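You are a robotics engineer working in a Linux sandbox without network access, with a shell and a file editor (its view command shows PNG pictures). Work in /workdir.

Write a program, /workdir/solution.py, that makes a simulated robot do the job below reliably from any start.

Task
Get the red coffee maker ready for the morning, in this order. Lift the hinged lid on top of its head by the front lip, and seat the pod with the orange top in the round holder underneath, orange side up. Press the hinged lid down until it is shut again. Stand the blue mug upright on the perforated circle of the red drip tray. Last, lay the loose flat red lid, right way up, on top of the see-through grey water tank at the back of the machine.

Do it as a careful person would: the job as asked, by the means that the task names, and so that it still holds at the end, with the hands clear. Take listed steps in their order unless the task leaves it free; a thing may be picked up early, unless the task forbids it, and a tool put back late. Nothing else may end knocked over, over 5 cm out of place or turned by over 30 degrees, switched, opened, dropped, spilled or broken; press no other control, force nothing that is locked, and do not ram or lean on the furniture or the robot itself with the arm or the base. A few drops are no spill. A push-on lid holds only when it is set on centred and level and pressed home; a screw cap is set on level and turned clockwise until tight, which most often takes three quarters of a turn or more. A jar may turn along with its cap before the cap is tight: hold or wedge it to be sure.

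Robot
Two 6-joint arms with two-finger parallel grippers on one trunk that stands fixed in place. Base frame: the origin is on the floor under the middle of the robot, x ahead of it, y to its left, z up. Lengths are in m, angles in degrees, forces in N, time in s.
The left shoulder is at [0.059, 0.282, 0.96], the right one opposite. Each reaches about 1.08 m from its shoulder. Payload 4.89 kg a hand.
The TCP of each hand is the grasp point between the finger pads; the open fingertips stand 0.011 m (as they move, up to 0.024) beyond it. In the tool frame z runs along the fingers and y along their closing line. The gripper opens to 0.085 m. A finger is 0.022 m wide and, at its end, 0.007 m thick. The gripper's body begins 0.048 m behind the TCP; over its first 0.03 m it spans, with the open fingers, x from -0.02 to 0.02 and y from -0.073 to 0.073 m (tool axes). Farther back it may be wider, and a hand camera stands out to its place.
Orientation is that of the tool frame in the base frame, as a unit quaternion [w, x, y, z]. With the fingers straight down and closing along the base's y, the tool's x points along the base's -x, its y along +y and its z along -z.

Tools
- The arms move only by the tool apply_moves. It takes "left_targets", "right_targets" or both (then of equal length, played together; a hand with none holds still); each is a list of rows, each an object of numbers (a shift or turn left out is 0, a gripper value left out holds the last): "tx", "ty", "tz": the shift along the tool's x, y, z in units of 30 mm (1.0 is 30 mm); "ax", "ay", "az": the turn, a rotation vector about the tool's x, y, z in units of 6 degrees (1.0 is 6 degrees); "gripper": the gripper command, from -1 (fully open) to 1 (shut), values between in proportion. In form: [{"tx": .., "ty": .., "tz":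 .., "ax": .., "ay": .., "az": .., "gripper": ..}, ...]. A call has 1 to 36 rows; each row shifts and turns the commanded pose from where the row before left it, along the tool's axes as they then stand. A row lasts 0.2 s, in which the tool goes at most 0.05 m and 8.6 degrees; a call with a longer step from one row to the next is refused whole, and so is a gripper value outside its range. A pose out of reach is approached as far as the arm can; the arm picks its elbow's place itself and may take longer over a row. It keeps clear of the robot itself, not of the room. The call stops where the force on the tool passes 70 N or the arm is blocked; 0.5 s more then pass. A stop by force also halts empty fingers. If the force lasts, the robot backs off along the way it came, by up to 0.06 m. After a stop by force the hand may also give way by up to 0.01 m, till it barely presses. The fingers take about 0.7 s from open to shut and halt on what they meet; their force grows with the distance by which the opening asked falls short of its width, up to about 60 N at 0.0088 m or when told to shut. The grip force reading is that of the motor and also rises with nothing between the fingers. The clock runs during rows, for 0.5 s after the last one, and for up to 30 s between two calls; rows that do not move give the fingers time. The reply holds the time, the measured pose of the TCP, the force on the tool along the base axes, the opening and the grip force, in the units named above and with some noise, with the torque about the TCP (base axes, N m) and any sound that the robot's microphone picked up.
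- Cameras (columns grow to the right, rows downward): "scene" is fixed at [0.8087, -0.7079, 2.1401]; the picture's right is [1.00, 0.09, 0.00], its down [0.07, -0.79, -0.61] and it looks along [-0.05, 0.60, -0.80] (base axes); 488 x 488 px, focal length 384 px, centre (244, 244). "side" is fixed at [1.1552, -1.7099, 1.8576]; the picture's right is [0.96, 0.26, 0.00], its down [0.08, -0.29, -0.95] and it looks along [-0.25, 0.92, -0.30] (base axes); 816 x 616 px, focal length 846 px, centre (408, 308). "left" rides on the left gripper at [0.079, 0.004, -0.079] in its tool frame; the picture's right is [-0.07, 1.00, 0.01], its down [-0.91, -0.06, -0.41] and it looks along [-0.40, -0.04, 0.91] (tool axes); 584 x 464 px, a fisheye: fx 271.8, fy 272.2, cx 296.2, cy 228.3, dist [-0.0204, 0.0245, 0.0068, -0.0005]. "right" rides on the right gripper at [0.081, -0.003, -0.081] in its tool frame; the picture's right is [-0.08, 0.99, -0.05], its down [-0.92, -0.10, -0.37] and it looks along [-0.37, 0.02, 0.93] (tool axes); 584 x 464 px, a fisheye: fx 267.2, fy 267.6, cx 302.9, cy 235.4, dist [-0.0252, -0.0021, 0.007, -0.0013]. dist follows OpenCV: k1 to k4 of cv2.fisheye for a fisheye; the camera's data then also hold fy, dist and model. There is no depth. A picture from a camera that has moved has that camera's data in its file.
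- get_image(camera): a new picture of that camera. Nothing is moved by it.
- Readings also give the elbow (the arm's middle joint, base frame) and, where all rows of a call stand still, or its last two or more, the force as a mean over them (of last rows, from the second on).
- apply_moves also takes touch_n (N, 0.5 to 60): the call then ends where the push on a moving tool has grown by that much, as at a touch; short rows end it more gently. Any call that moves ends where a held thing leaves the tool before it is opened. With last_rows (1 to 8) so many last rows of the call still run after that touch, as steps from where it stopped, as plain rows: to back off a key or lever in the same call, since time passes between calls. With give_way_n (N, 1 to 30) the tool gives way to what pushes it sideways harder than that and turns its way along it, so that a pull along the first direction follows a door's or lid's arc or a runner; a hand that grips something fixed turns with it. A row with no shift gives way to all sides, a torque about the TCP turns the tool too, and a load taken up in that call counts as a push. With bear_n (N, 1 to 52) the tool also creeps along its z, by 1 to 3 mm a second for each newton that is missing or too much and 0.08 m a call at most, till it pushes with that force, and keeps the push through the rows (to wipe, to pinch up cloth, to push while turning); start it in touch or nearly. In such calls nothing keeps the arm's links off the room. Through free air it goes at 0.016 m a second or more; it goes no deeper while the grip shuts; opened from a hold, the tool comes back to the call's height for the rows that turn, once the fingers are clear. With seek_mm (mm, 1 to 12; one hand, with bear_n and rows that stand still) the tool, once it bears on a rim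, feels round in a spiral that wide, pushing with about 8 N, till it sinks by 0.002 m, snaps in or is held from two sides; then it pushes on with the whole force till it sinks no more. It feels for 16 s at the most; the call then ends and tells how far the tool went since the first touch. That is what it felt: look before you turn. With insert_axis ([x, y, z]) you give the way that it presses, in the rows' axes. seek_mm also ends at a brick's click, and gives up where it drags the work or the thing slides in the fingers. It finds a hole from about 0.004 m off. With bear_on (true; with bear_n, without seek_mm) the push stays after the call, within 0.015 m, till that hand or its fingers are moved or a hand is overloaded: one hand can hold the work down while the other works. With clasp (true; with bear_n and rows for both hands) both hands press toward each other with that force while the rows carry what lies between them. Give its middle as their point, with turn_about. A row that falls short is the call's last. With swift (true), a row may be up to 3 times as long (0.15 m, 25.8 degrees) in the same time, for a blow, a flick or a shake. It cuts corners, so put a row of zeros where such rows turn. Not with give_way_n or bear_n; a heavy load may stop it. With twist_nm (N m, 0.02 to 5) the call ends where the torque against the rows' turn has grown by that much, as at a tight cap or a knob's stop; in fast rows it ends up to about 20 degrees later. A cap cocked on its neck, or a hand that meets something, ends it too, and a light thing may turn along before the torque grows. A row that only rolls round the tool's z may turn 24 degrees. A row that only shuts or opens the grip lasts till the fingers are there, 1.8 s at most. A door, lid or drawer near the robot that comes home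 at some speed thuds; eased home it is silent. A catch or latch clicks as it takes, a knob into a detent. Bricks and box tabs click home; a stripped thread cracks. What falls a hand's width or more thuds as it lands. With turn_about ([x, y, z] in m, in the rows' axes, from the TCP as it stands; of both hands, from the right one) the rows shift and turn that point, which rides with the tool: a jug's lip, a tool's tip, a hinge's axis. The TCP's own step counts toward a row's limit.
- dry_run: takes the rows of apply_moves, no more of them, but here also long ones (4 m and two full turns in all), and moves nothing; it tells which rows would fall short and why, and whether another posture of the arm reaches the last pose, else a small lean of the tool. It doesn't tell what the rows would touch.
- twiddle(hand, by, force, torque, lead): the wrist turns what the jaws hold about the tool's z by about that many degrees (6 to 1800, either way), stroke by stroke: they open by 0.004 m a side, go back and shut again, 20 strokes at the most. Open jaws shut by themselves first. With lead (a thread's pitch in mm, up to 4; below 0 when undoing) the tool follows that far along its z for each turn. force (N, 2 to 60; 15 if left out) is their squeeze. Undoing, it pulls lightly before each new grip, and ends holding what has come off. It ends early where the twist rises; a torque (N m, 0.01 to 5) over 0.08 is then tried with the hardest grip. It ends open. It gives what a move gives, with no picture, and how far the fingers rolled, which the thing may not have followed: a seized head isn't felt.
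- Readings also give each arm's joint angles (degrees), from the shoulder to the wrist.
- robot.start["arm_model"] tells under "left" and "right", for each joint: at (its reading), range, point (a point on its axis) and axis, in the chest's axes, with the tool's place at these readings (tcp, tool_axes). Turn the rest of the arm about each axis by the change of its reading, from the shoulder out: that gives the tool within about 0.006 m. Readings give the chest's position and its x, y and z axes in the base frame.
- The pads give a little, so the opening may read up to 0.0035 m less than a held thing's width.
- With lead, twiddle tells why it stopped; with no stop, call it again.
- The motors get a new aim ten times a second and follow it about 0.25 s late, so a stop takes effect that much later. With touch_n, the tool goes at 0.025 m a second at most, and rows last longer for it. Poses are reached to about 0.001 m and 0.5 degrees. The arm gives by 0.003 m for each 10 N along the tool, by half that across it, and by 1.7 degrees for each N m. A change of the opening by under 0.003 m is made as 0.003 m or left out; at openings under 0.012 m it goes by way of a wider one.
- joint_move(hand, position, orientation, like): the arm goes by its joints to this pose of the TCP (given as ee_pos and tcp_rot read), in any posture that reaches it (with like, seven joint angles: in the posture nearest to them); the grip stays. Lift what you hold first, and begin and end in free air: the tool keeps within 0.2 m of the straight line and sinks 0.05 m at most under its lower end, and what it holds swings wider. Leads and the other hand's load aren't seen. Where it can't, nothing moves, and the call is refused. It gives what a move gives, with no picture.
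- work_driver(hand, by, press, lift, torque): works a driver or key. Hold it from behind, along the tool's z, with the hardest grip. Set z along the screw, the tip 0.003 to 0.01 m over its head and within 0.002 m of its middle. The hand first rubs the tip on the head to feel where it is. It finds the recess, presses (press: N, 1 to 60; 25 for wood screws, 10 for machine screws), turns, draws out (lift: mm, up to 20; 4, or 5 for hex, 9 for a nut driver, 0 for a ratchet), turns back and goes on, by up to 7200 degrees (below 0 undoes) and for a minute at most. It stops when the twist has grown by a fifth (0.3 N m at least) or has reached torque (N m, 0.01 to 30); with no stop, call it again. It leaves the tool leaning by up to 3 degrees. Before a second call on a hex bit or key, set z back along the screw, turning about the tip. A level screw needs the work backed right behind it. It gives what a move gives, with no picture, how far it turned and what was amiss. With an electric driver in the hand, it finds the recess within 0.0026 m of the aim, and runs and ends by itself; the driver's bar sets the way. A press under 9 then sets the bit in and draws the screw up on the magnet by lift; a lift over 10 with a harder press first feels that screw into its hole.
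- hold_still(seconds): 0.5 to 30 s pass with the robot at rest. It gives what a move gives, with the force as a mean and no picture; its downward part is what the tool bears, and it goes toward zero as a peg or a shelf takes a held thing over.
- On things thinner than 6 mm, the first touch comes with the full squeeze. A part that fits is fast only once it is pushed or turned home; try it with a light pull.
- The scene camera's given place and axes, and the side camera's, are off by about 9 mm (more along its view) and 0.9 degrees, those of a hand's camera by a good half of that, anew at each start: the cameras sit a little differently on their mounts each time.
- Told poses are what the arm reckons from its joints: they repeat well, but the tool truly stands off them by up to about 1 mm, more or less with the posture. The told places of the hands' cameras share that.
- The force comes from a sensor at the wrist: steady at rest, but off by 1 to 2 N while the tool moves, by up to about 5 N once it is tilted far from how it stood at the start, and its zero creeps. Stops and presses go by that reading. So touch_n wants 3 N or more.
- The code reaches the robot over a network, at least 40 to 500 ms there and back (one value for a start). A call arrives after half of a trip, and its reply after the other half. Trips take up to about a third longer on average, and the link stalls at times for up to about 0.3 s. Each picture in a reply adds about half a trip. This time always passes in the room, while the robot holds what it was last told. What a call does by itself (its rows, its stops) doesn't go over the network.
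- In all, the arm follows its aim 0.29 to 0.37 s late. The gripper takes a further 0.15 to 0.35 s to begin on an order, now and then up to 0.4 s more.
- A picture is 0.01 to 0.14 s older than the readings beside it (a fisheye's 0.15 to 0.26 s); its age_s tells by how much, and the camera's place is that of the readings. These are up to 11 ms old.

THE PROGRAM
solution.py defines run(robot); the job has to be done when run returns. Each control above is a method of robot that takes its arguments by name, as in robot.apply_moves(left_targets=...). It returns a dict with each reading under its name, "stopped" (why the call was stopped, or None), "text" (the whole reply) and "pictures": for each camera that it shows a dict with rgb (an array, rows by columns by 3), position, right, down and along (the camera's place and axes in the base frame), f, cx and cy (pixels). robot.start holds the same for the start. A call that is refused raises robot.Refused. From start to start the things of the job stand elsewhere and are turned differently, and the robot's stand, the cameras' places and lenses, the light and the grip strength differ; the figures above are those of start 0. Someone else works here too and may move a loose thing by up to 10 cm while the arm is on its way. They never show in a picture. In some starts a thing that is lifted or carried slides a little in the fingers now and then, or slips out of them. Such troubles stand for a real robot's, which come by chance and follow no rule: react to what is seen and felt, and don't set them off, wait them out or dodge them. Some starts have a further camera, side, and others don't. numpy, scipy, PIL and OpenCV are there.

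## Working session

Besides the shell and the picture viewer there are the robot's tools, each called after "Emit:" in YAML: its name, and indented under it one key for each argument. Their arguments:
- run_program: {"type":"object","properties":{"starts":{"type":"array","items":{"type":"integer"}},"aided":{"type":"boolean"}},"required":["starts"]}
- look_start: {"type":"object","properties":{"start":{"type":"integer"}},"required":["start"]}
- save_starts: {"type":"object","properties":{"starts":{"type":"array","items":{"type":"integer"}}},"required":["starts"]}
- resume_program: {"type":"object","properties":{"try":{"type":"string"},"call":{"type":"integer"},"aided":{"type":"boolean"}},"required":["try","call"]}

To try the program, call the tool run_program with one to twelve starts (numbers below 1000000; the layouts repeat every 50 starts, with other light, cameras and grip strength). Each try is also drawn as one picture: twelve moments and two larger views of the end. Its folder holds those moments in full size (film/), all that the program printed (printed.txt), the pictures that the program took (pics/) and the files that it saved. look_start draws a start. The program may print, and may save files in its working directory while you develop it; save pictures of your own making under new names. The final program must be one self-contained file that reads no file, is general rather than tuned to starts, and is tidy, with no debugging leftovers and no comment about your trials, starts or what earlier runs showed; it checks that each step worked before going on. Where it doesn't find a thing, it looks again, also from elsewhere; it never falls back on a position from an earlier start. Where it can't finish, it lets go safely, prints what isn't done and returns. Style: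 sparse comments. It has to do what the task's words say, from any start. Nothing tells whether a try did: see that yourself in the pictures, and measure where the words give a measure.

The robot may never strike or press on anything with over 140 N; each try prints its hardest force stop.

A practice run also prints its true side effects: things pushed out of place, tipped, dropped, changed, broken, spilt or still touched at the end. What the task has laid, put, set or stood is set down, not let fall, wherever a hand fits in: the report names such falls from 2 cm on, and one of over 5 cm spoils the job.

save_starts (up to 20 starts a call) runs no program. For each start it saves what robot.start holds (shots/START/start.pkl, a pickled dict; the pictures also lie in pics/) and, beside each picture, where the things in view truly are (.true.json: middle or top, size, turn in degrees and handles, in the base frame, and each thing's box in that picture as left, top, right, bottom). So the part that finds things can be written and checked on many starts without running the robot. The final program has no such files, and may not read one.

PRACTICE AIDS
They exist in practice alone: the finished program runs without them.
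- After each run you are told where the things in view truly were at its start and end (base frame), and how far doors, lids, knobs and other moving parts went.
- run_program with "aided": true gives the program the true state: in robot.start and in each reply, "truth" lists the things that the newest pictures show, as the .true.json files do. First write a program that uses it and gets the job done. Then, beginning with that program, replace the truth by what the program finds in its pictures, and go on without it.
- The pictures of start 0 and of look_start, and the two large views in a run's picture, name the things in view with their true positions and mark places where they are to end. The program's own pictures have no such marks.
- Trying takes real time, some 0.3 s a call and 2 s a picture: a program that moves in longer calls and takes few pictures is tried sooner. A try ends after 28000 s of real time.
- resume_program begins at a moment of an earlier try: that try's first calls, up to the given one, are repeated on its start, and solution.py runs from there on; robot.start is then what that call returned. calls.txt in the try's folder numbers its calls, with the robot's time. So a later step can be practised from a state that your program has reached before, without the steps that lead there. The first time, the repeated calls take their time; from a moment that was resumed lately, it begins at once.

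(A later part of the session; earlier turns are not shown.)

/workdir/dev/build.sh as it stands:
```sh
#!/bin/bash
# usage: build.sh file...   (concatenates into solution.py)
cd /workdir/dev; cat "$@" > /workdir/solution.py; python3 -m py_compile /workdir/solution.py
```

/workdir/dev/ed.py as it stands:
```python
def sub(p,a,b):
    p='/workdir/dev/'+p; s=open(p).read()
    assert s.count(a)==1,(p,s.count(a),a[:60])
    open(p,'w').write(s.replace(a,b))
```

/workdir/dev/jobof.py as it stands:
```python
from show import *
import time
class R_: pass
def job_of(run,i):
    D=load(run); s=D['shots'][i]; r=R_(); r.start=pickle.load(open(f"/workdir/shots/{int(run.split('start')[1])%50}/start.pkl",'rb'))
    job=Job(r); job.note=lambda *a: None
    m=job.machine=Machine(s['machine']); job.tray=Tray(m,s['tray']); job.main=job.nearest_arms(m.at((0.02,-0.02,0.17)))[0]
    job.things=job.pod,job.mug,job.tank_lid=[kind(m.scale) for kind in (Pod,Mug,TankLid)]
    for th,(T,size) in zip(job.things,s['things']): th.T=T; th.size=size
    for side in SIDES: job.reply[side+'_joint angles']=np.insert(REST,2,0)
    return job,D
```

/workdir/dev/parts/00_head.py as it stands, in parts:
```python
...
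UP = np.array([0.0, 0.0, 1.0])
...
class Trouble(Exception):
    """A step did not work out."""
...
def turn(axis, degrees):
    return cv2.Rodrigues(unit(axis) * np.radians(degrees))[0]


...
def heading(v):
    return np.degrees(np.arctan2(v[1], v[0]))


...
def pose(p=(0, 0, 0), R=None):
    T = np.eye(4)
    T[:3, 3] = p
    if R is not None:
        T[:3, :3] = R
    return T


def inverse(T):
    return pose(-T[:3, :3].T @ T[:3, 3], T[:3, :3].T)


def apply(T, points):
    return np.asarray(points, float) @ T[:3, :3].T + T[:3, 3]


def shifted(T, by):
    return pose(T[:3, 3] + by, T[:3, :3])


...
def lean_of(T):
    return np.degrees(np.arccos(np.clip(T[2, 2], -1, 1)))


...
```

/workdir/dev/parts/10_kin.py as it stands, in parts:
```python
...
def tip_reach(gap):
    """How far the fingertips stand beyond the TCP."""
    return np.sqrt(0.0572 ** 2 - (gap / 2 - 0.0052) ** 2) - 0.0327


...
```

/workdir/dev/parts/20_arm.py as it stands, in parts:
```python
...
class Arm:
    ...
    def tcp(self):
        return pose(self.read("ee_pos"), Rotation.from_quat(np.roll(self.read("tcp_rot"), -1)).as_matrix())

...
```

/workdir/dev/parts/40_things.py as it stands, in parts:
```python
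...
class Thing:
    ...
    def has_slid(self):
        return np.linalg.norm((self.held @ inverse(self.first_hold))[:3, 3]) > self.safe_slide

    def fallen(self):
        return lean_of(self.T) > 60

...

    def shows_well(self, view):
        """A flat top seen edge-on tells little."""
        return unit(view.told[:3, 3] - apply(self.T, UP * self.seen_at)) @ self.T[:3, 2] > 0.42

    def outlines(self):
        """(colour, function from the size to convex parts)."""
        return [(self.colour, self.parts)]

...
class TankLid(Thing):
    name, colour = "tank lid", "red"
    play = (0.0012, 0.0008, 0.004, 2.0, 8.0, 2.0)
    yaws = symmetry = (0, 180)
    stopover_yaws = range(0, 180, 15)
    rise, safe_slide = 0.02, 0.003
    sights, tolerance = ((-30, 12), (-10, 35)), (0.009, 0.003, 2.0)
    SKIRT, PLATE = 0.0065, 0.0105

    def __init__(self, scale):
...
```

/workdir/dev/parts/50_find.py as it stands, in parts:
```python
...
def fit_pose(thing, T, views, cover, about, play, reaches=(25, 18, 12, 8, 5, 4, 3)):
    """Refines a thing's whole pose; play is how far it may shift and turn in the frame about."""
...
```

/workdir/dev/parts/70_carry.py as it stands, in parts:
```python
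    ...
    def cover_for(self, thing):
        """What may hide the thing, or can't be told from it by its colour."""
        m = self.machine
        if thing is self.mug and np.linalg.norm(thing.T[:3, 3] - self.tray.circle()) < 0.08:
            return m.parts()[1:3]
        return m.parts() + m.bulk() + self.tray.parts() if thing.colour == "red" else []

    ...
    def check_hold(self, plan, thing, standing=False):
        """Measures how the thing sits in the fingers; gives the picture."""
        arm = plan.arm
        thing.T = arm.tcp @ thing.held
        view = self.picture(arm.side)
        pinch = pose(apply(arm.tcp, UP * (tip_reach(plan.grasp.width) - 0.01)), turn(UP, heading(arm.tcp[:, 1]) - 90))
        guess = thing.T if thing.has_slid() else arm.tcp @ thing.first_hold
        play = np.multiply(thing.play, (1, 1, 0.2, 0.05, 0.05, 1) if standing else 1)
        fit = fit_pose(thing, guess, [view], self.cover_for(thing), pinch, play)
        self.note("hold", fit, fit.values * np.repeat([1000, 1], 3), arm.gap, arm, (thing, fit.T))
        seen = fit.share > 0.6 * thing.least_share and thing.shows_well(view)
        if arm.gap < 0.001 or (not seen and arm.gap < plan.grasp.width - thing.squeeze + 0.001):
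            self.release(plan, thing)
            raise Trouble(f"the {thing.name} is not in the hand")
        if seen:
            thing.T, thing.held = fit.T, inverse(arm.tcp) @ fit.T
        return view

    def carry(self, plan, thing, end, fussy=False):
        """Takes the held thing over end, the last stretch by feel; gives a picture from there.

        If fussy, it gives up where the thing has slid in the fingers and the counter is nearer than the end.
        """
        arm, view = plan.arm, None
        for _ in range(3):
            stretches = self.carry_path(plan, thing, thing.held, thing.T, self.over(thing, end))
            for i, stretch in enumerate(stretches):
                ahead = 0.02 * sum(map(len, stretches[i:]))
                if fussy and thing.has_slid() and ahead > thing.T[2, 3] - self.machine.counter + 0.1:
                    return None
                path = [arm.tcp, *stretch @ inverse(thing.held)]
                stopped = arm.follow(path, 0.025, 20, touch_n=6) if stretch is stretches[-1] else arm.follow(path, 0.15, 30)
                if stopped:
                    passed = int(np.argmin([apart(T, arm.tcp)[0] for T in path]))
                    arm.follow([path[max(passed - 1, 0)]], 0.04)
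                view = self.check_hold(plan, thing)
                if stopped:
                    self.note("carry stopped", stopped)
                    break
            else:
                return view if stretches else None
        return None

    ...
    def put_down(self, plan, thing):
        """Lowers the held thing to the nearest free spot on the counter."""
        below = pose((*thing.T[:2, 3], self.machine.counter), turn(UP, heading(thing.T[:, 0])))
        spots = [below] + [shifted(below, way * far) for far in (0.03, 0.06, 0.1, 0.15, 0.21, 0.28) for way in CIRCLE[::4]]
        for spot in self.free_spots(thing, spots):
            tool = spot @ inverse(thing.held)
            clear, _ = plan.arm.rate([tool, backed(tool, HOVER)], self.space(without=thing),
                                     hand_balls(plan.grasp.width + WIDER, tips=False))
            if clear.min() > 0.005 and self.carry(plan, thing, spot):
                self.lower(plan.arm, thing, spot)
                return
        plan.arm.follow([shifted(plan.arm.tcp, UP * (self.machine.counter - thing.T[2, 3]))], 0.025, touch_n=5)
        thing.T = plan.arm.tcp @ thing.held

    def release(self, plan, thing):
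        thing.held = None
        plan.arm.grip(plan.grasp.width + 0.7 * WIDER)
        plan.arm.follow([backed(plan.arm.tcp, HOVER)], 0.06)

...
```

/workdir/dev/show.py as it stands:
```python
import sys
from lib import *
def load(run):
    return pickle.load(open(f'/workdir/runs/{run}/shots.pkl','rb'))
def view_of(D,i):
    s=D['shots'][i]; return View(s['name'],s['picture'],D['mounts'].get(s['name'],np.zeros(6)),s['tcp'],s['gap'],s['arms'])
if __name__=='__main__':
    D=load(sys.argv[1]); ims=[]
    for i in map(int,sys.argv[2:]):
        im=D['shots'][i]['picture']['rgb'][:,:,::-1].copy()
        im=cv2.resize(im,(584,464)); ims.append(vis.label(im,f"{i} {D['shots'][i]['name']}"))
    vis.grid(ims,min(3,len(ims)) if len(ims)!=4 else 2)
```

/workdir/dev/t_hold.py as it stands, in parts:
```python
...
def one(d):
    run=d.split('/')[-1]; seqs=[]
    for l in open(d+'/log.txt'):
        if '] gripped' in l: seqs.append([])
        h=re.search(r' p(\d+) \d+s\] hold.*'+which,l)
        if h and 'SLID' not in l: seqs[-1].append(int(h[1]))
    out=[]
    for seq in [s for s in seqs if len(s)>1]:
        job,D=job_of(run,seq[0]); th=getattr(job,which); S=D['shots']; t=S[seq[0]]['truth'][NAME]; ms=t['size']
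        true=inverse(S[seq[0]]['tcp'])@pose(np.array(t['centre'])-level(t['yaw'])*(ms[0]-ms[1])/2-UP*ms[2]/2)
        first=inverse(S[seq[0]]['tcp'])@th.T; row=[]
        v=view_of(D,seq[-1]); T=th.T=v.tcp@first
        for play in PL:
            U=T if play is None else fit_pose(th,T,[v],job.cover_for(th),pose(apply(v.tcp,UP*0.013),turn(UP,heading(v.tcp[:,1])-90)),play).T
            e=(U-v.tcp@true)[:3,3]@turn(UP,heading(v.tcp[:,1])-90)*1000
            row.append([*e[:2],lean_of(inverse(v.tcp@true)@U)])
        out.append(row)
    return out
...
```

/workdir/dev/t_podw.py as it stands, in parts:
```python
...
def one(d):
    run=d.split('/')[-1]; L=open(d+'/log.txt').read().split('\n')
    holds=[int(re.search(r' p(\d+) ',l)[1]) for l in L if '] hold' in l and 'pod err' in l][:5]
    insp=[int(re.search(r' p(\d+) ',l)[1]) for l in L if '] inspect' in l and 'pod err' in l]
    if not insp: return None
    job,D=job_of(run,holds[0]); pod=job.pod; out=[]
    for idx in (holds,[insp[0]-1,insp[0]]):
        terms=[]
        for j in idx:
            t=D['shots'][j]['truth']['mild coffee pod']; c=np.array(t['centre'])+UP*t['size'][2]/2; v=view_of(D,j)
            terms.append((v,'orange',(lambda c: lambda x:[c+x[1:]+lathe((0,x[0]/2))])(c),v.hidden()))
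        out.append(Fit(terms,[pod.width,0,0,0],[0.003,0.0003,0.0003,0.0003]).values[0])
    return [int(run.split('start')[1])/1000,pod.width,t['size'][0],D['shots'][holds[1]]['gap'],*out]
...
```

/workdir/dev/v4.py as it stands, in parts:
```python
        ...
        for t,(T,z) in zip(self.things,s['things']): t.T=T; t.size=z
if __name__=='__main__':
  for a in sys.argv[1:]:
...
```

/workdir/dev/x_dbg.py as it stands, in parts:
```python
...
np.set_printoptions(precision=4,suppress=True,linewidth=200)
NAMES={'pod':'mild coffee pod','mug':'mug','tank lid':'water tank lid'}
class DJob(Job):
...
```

View /workdir/dev/m1.png

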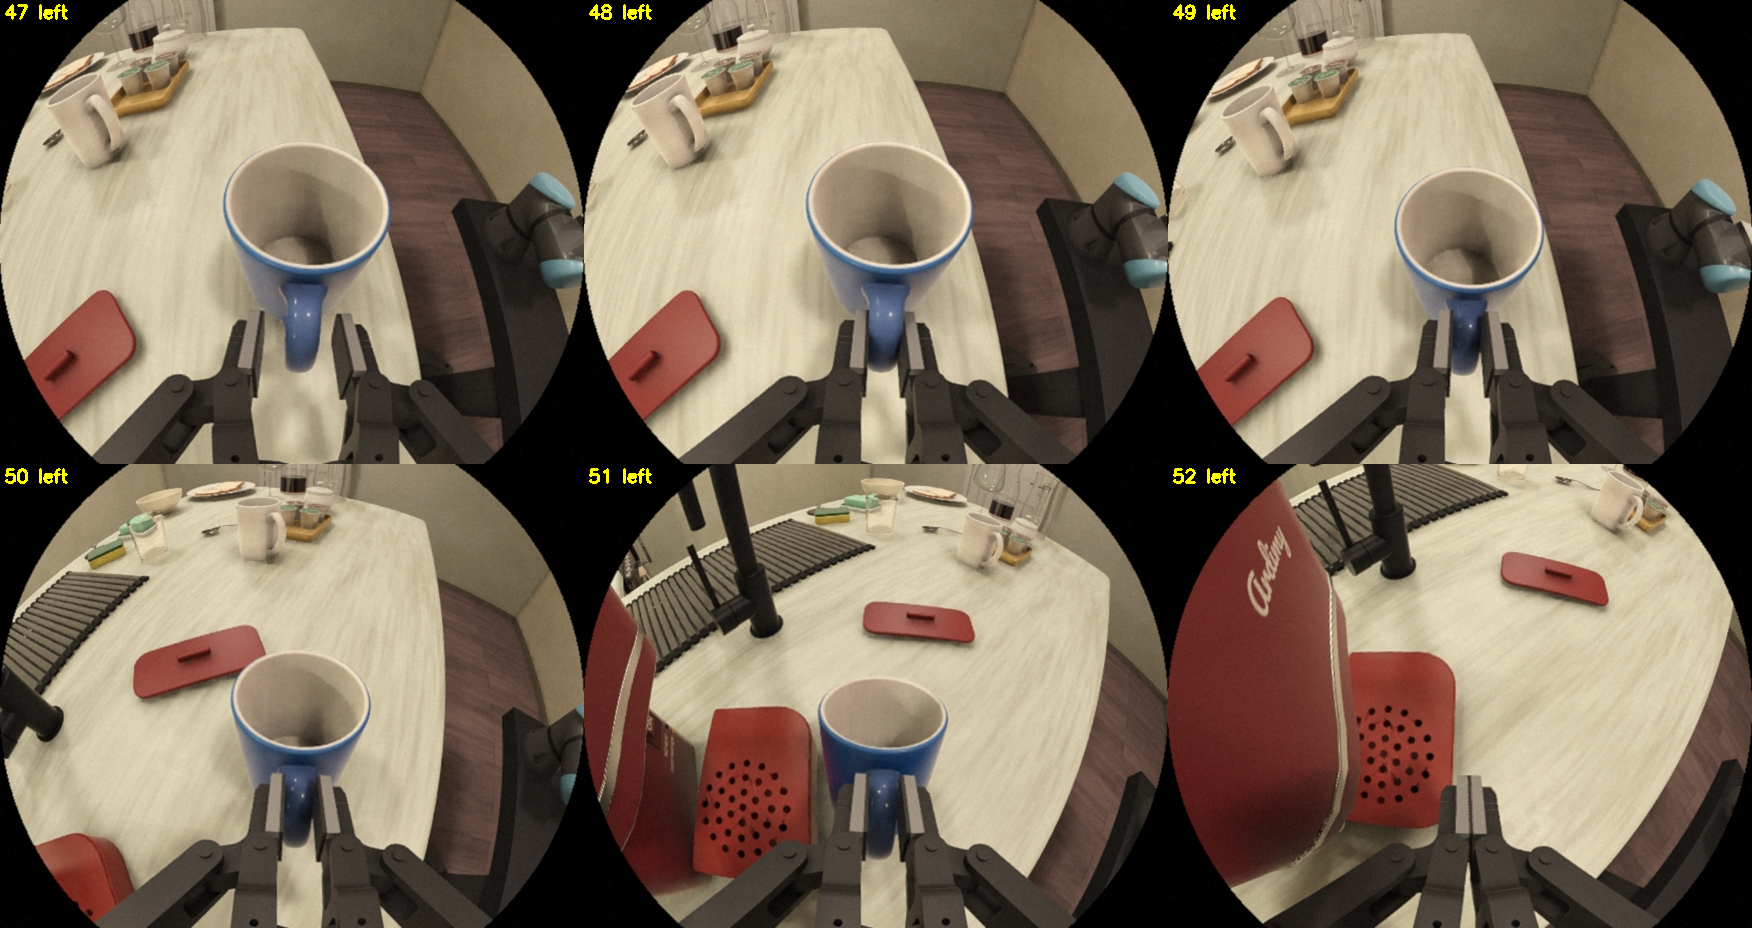

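```bash
cd /workdir/dev; cat > t_seq.py <<'E'
from jobof import *
import re
from multiprocessing import Pool
cv2.setNumThreads(1)
NAMES={'pod':'mild coffee pod','mug':'mug','tank lid':'water tank lid'}
def one(d):
    run=d.split('/')[-1]; seqs=[]; w=None
    for l in open(d+'/log.txt'):
        h=re.search(r'\] plan (pod|mug|tank lid) .* (\S+)$',l.strip())
        if h: name,w=h[1],float(h[2])
        if '] gripped' in l: seqs.append((name,w,[]))
        h=re.search(r' p(\d+) \d+s\] hold',l)
        if h: seqs[-1][2].append((int(h[1]),float(l.split('SLID ')[1].split()[0]) if 'SLID' in l else 0))
    out=[]
    for name,w,seq in seqs:
        if len(seq)<2: continue
        job,D=job_of(run,seq[0][0]); th=getattr(job,name.replace(' ','_')); S=D['shots']
        if th.fallen(): continue
        th.held=th.first_hold=inverse(S[seq[0][0]]['tcp'])@th.T
        for n,(i,slid) in enumerate(seq):
            v=view_of(D,i)
            if v.gap<0.001: break
            th.T=v.tcp@th.first_hold
            pinch=pose(apply(v.tcp,UP*(tip_reach(w)-0.01)),turn(UP,heading(v.tcp[:,1])-90))
            play=np.array(th.play)*((1,1,0.2,0.05,0.05,1) if n==0 else 1)
            t=S[i]['truth'][NAMES[name]]; row=[]
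            for sunk in (0,0.006,0.013,0.02,0.028)[:1 if n==0 else 9]:
                fit=fit_pose(th,shifted(th.T,-UP*sunk),[v],job.cover_for(th),pinch,play)
                c=apply(fit.T,(0.02*th.k if name=='mug' else 0,0,th.height/2))-t['centre']
                row.append((fit.share,fit.count,np.linalg.norm(c)*1000,lean_of(fit.T)-t['tilt']))
            if n==0: th.first_hold=inverse(v.tcp)@fit.T; s0=fit.share
            else: out.append((run,i,name,slid,s0,th.shows_well(v),np.array(row)))
    return out
if __name__=='__main__':
    with Pool(2) as p: R=sum(p.map(one,sorted(glob.glob('/workdir/runs/03[03457]_start*'))),[])
    pickle.dump(R,open('seq.pkl','wb'))
E
time python3 t_seq.py; python3 - <<'E'
import pickle,numpy as np
np.set_printoptions(precision=2,suppress=True,linewidth=200)
R=pickle.load(open('/workdir/dev/seq.pkl','rb'))
for name in ('pod','mug','tank lid'):
    A=[r for r in R if r[2]==name and not r[3]]
    print(name,len(A),'well',sum(r[5] for r in A))
    A=[r for r in A if r[5]]
    print(' share pct',np.percentile([r[6][0,0] for r in A],[0,2,10,50]),'rel',np.percentile([r[6][0,0]/r[4] for r in A],[0,2,10,50]),'best other/first',np.percentile([r[6][1:,0].max()/r[6][0,0] for r in A],[50,90,98,100]))
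    last=None
    for r in R:
        if r[2]==name and r[3] and (r[0],round(r[3]/3))!=last:
            last=(r[0],round(r[3]/3)); print('  ',r[0][-8:],r[1],r[3],round(r[4],2),r[6][:,0],r[6][:,2].round(0),r[6][:,3].round(0))
E
```

```text
pod 238 well 115
 share pct [0.62 0.75 0.81 0.96] rel [0.63 0.76 0.85 0.99] best other/first [1.   1.02 1.03 1.05]
   _start13 21 126.8 0.6 [0. 0. 0. 0. 0.] [126. 121. 115. 108. 101.] [-82. -82. -82. -82. -82.]
mug 144 well 121
 share pct [0.33 0.35 0.39 0.49] rel [0.85 0.86 0.96 1.08] best other/first [1.   1.06 1.16 1.26]
   _start11 40 2.6 0.66 [0.67 0.66 0.67 0.4  0.32] [ 3.  3.  2. 14. 23.] [-0. -0. -1.  2.  3.]
   _start11 43 6.2 0.66 [0.67 0.65 0.63 0.37 0.35] [ 5.  4.  3. 16. 23.] [1. 0. 0. 3. 4.]
   _start18 40 3.5 0.45 [0.49 0.47 0.48 0.49 0.21] [ 3.  3.  2.  2. 22.] [-0. -0. -0.  0. -2.]
   _start18 41 5.5 0.45 [0.49 0.45 0.45 0.43 0.21] [ 4.  2.  1.  3. 23.] [-2. -1. -1. -3. -4.]
   _start24 56 2.8 0.41 [0.73 0.74 0.75 0.3  0.21] [ 4.  4.  3. 15. 22.] [1. 1. 1. 1. 1.]
   _start29 42 4.7 0.39 [0.5  0.49 0.51 0.49 0.21] [ 2.  2.  2.  1. 24.] [-0. -0. -0.  0. -2.]
   _start31 42 6.2 0.66 [0.8  0.81 0.81 0.41 0.33] [ 5.  5.  5.  9. 13.] [0. 0. 0. 2. 2.]
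   _start17 47 4.8 0.48 [0.52 0.52 0.52 0.23 0.23] [ 3.  3.  2. 16. 22.] [-0.  0.  0. -2. -2.]
   _start17 48 4.4 0.48 [0.51 0.52 0.52 0.23 0.23] [ 3.  3.  2. 13. 21.] [-0. -0. -0.  2.  4.]
   _start92 40 4.3 0.61 [0.66 0.65 0.61 0.47 0.31] [ 4.  4.  2. 11. 19.] [ 1.  0. -0.  6.  8.]
   _start92 49 20.5 0.46 [0.14 0.48 0.49 0.46 0.45] [38.  6.  4.  3.  6.] [20.  1.  1.  1.  7.]
   _start92 50 29.3 0.46 [0.14 0.34 0.45 0.46 0.41] [49. 13.  8.  5.  8.] [ 9. -8. -3. -1. -8.]
   _start92 51 41.3 0.46 [0.19 0.22 0.24 0.27 0.28] [51. 33. 28. 24. 22.] [-11. -22. -22. -21. -20.]
tank lid 312 well 312
 share pct [0.67 0.8  0.9  0.99] rel [0.87 0.9  0.96 1.  ] best other/first [1.   1.01 1.03 1.11]
   _start11 62 6.5 0.86 [0.92 0.92 0.92 0.92 0.92] [2. 2. 2. 2. 2.] [0. 0. 0. 0. 0.]
   _start18 52 6.2 0.98 [0.97 0.97 0.97 0.97 0.98] [1. 1. 1. 1. 1.] [ 0.  0. -0. -0. -0.]
   _start24 86 4.5 1.0 [1.   0.99 0.99 0.84 0.75] [ 3.  3.  2.  7. 14.] [0. 0. 0. 4. 7.]
   _start26 76 4.1 1.0 [1.   1.   0.85 0.86 0.83] [ 2.  2.  4.  9. 16.] [-1. -0.  2.  4.  6.]
   _start31 89 7.2 1.0 [1. 1. 1. 1. 1.] [3. 2. 2. 2. 2.] [1. 1. 1. 1. 1.]
   _start31 90 8.1 1.0 [0.96 0.96 0.96 0.86 0.87] [ 3.  3.  3.  6. 13.] [-0. -0.  0.  3.  5.]
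   _start17 62 5.8 0.93 [0.94 0.94 0.94 0.94 0.94] [2. 2. 2. 2. 2.] [0. 0. 0. 0. 0.]
   _start97 52 2.5 0.98 [0.99 0.99 1.   1.   1.  ] [2. 1. 1. 1. 1.] [0. 0. 0. 1. 1.]
real	0m46.414s
user	1m24.432s
sys	0m2.541s
```

```bash
cd /workdir/dev; python3 - <<'E'
import pickle,numpy as np
np.set_printoptions(precision=2,suppress=True,linewidth=200)
R=pickle.load(open('/workdir/dev/seq.pkl','rb'))
for name in ('pod','mug'):
  for well in (True,False):
    A=[r for r in R if r[2]==name and not r[3] and r[5]==well]
    print(name,well,len(A),' share pct',np.percentile([r[6][0,0] for r in A],[0,2,10,50]),'best other/first',np.percentile([r[6][1:,0].max()/max(r[6][0,0],.01) for r in A],[50,90,98,100]),'err',np.percentile([r[6][0,2] for r in A],[50,90,100]),'lean',np.percentile([r[6][0,3] for r in A],[50,90,100]))
for r in R:
    if r[2]=='pod' and not r[3] and (r[6][0,0]<0.5 or r[6][0,2]>5): print(r[0],r[1],r[6][:,0],r[6][0,1:])
E
```

```text
pod True 115  share pct [0.62 0.75 0.81 0.96] best other/first [1.   1.02 1.03 1.05] err [1.06 1.94 3.81] lean [0.1  0.71 1.56]
pod False 123  share pct [0.2  0.37 0.53 0.84] best other/first [1.   1.03 1.06 1.14] err [2.13 3.57 4.56] lean [0.43 0.85 1.91]
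mug True 121  share pct [0.33 0.35 0.39 0.49] best other/first [1.   1.06 1.16 1.26] err [3.64 5.08 6.7 ] lean [0.28 1.56 6.34]
mug False 23  share pct [0.72 0.72 0.73 0.78] best other/first [0.99 1.03 1.06 1.06] err [3.46 4.68 5.16] lean [1.03 2.06 2.89]
030_start11 17 [0.2 0.2 0.  0.  0. ] [10.    0.71  0.34]
030_start11 18 [0.37 0.37 0.   0.   0.  ] [19.    0.84  0.1 ]
030_start12 21 [0.31 0.32 0.3  0.   0.  ] [18.    2.36  0.87]
030_start13 20 [0.47 0.49 0.   0.   0.  ] [29.    1.35  0.02]
034_start28 21 [0.46 0.47 0.   0.   0.  ] [27.    4.22  0.49]
034_start30 17 [0.41 0.44 0.   0.   0.  ] [29.    3.    0.62]
034_start30 18 [0.37 0.34 0.   0.   0.  ] [26.    3.75  0.96]
035_start17 17 [0.38 0.43 0.   0.   0.  ] [21.    1.76  0.69]
035_start33 26 [0.42 0.42 0.   0.   0.  ] [26.    0.97 -0.29]
035_start38 19 [0.47 0.46 0.   0.   0.  ] [27.    1.01  0.85]
```

```bash
cd /workdir/dev; python3 - <<'E'
from ed import sub
sub('parts/70_carry.py','''        fit = fit_pose(thing, guess, [view], self.cover_for(thing), pinch, play)
''','''        fits = [fit_pose(thing, shifted(guess, -UP * sunk), [view], self.cover_for(thing), pinch, play)
                for sunk in ((0,) if standing else (0, 0.012, 0.024))]
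        fit = max(fits, key=lambda fit: fit.share * (1.35 if fit is fits[0] else 1))
''')
sub('parts/70_carry.py','''        seen = fit.share > 0.6 * thing.least_share and thing.shows_well(view)
        if arm.gap < 0.001 or (not seen and arm.gap < plan.grasp.width - thing.squeeze + 0.001):
            self.release(plan, thing)
            raise Trouble(f"the {thing.name} is not in the hand")
        if seen:
            thing.T, thing.held = fit.T, inverse(arm.tcp) @ fit.T
        return view
''','''        seen = fit.share > 0.6 * thing.least_share
        if seen:
            thing.T, thing.held = fit.T, inverse(arm.tcp) @ fit.T
        slack = arm.gap < plan.grasp.width - thing.squeeze + 0.001
        if arm.gap < 0.001 or slack and (not seen or thing.has_slid()):
            self.release(plan, thing)
            raise Trouble(f"the {thing.name} is not in the hand")
        return view
''')
sub('parts/70_carry.py','self.machine.counter + 0.1:','self.machine.counter + 0.05:')
sub('parts/70_carry.py','''        """Lowers the held thing to the nearest free spot on the counter."""
''','''        """Lowers the held thing to the nearest free spot on the counter, unless it has sunk onto it."""
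        if thing.T[2, 3] < self.machine.counter + 0.005 and lean_of(thing.T) < 8:
            return
''')
sub('parts/40_things.py','''    def outlines(self):
        return [("blue", self.parts)''','''    def shows_well(self, view):
        return True

    def outlines(self):
        return [("blue", self.parts)''')
E
cat x_drop.py; cat t_plan.py; cat mkexp.py
```

```text
def work(self):
    self.survey(); pod=self.pod; rng=np.random.default_rng(int(self.machine.counter*1e6))
    for n in range(11):
        try:
            self.locate(pod)
            if pod.fallen():
                self.transfer(pod,self.pod_goal,False); continue
            if n>6: break
            self.machine=Machine([*self.machine.values[:5],76])
            plan=self.plan=self.plan_transfer(pod,pod.T,spun(self.pod_goal(),pod.yaws))
            path=np.vstack(self.carry_path(plan,pod,inverse(plan.grasp.T),self.over(pod,pod.T),self.over(pod,plan.goal)))
            self.machine=Machine([*self.machine.values[:5],0])
            self.pick(plan,pod)
            j=rng.integers(len(path)//2,len(path)-6)
            plan.arm.follow(path[:j]@inverse(pod.held),0.15,30)
            at=plan.arm.tcp@pod.held; pod.T=at
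            self.release(plan,pod); self.picture('scene'); t=self.truth['mild coffee pod']
            self.note('PUT',f"drop h{at[2,3]-self.machine.counter:.2f} tilt {t['tilt']} moved {np.linalg.norm((t['centre']-at[:3,3])[:2]):.2f} z {t['centre'][2]-self.machine.counter:.3f}")
        except Trouble as e:
            self.note('TROUBLE',str(e))
            if 'nowhere' in str(e): break
DJob.work=work
from lib import *
import time,sys
from multiprocessing import Pool
cv2.setNumThreads(1)
class R_: pass
class Done(Exception): pass
def make(s):
    r=R_(); r.start=pickle.load(open(f'/workdir/shots/{s}/start.pkl','rb')); t=truth(s); R,o,k=frame(t)
    import json
    t['mug']=[x for f in sorted(glob.glob(f'/workdir/shots/{s}/pics/*scene.true.json')) for x in json.load(open(f))['things'] if x['name']=='mug'][0]
    job=Job(r); job.notes=[]; job.note=lambda *a: job.notes.append(a)
    m=job.machine=Machine([*o,heading(R[:,0]),k,0]); job.main=job.nearest_arms(m.at((0.02,-0.02,0.17)))[0]
    tr=Tray(m); tr=Tray(m,[*tr.values[:2],t['drip tray']['yaw'],*tr.size]); v=tr.values.copy(); v[:2]+=(t['drip tray']['top']-tr.circle())[:2]; job.tray=Tray(m,v)
    job.things=job.pod,job.mug,job.tank_lid=[kind(k) for kind in (Pod,Mug,TankLid)]
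    for th,n in zip(job.things,('mild coffee pod','mug','water tank lid')):
        x=t[n]; th.T=pose((*x['centre'][:2],o[2]),turn(UP,x['yaw']))
        if n=='mug': th.size=np.array([x['size'][1]/2,x['size'][2]]); th.T=th.T@pose((-(x['size'][0]-x['size'][1])/2,0,0))
    for side in SIDES: job.reply[side+'_joint angles']=np.insert(REST,2,0)
    return job
def one(s):
    job=make(s); out=[f'{s}:']; m=job.machine
    def stop(*a): raise Done
    job.reach_in=stop
    for a,f in ((0,lambda:job.lift_lip(0)),(41,job.raise_lid),(75.5,job.shut_lid)):
        if 'l' not in what: break
        job.machine=Machine([*m.values[:5],a])
        try: f()
        except Done: out.append(f'{job.notes[-1][1]:.1f}')
        except Trouble: out.append('NONE')
    for c,th,a,goal,rise in (('p',job.pod,75.5,job.pod_goal,0.055),('m',job.mug,0,job.mug_goal,0.014),('t',job.tank_lid,0,job.tank_goal,0.02)):
        if c in what:
            job.machine=Machine([*m.values[:5],a]); t0=time.time()
            goals=[goal(None)@pose(R=turn(UP,y)) for y in th.yaws]
            p=job.plan_transfer(th,th.T,goals); via=''
            if p is None or p.cost>LIM[c]:
                so=job.plan_stopover(th,goals,p.cost-2 if p else 99); via=f'({p.cost:.1f})' if p else ''
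                if so: p=job.plan_transfer(th,so.goal,goals); via+='via '
            if p:
                T=shifted(p.goal,UP*rise)@p.grasp.T; cl,q=p.arm.rate([T],job.space(without=th),hand_balls(p.grasp.width,False))
                out.append(f"| {via}{p.arm.side[0]} {p.cost:.1f} t{180-lean_of(p.grasp.T):.0f} w{p.grasp.width*1000:.0f} c{cl[0]*1000:.0f}"+(f" {time.time()-t0:.0f}s" if time.time()-t0>4 else ''))
            else: out.append('| NONE')
        th.T=None
    return ' '.join(out)
LIM=dict(p=5.5,m=5.5,t=5.5)
if __name__=='__main__':
    what=sys.argv[1]
    with Pool(2) as p: print('\n'.join(p.map(one,list(map(int,sys.argv[2:])) or range(50))))
# usage: mkexp.py run shot_index body.py  -> solution.py that restores the job state of that shot and runs body(job)
import sys,pickle,glob,numpy as np
run,i,body=sys.argv[1],int(sys.argv[2]),sys.argv[3]
D=pickle.load(open(f'/workdir/runs/{run}/shots.pkl','rb')); s=D['shots'][i]
st=pickle.load(open(f"/workdir/shots/{int(run.split('start')[1])%50}/start.pkl",'rb'))
src=''.join(open(f).read() for f in sorted(glob.glob('parts/*.py')))+open('x_dbg.py').read().split('def run(robot)')[0]
from lib import *
eyes={}
for x in D['shots']:
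    if x['tcp'] is not None: eyes[x['name']]=(inverse(x['tcp'])@told_pose(x['picture'])).tolist()
src+=open(body).read()+f'''
def run(robot):
    robot.start.setdefault('arm_model',{st['arm_model']!r})
    r=robot.apply_moves(left_targets=[{{}}]); robot.start.update({{k:v for k,v in r.items() if k!='pictures'}})
    robot.start['pictures']={{n:dict(position=[0,0,0],right=[1,0,0],down=[0,1,0],along=[0,0,1]) for n in ('left','right','scene')}}
    job=DJob(robot)
    for n,e in {eyes!r}.items(): job.arms[n].eye=np.array(e)
    for n,v in { {k:v.tolist() for k,v in D['mounts'].items()} !r}.items(): job.mounts[n]=np.array(v)
    job.machine=Machine({s['machine'].tolist()}); job.tray=Tray(job.machine,{s['tray'].tolist()}); job.m0=job.machine.values
    job.main=job.nearest_arms(job.machine.at((0.02,-0.02,0.17)))[0]
    job.things=job.pod,job.mug,job.tank_lid=[kind(job.machine.scale) for kind in (Pod,Mug,TankLid)]
    for t,(T,size) in zip(job.things,{[(None if T is None else T.tolist(),z.tolist()) for T,z in s['things']]}): t.T=None if T is None else np.array(T); t.size=np.array(size)
    try: body(job)
    except Exception: print(traceback.format_exc()[-500:])
    pickle.dump(dict(shots=job.shots,mounts=job.mounts),open('shots.pkl','wb'))
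'''
open('/workdir/solution.py','w').write(src)
```

```bash
cd /workdir/dev; ./build.sh parts/*.py x_dbg.py
```

```text
(no output)
```

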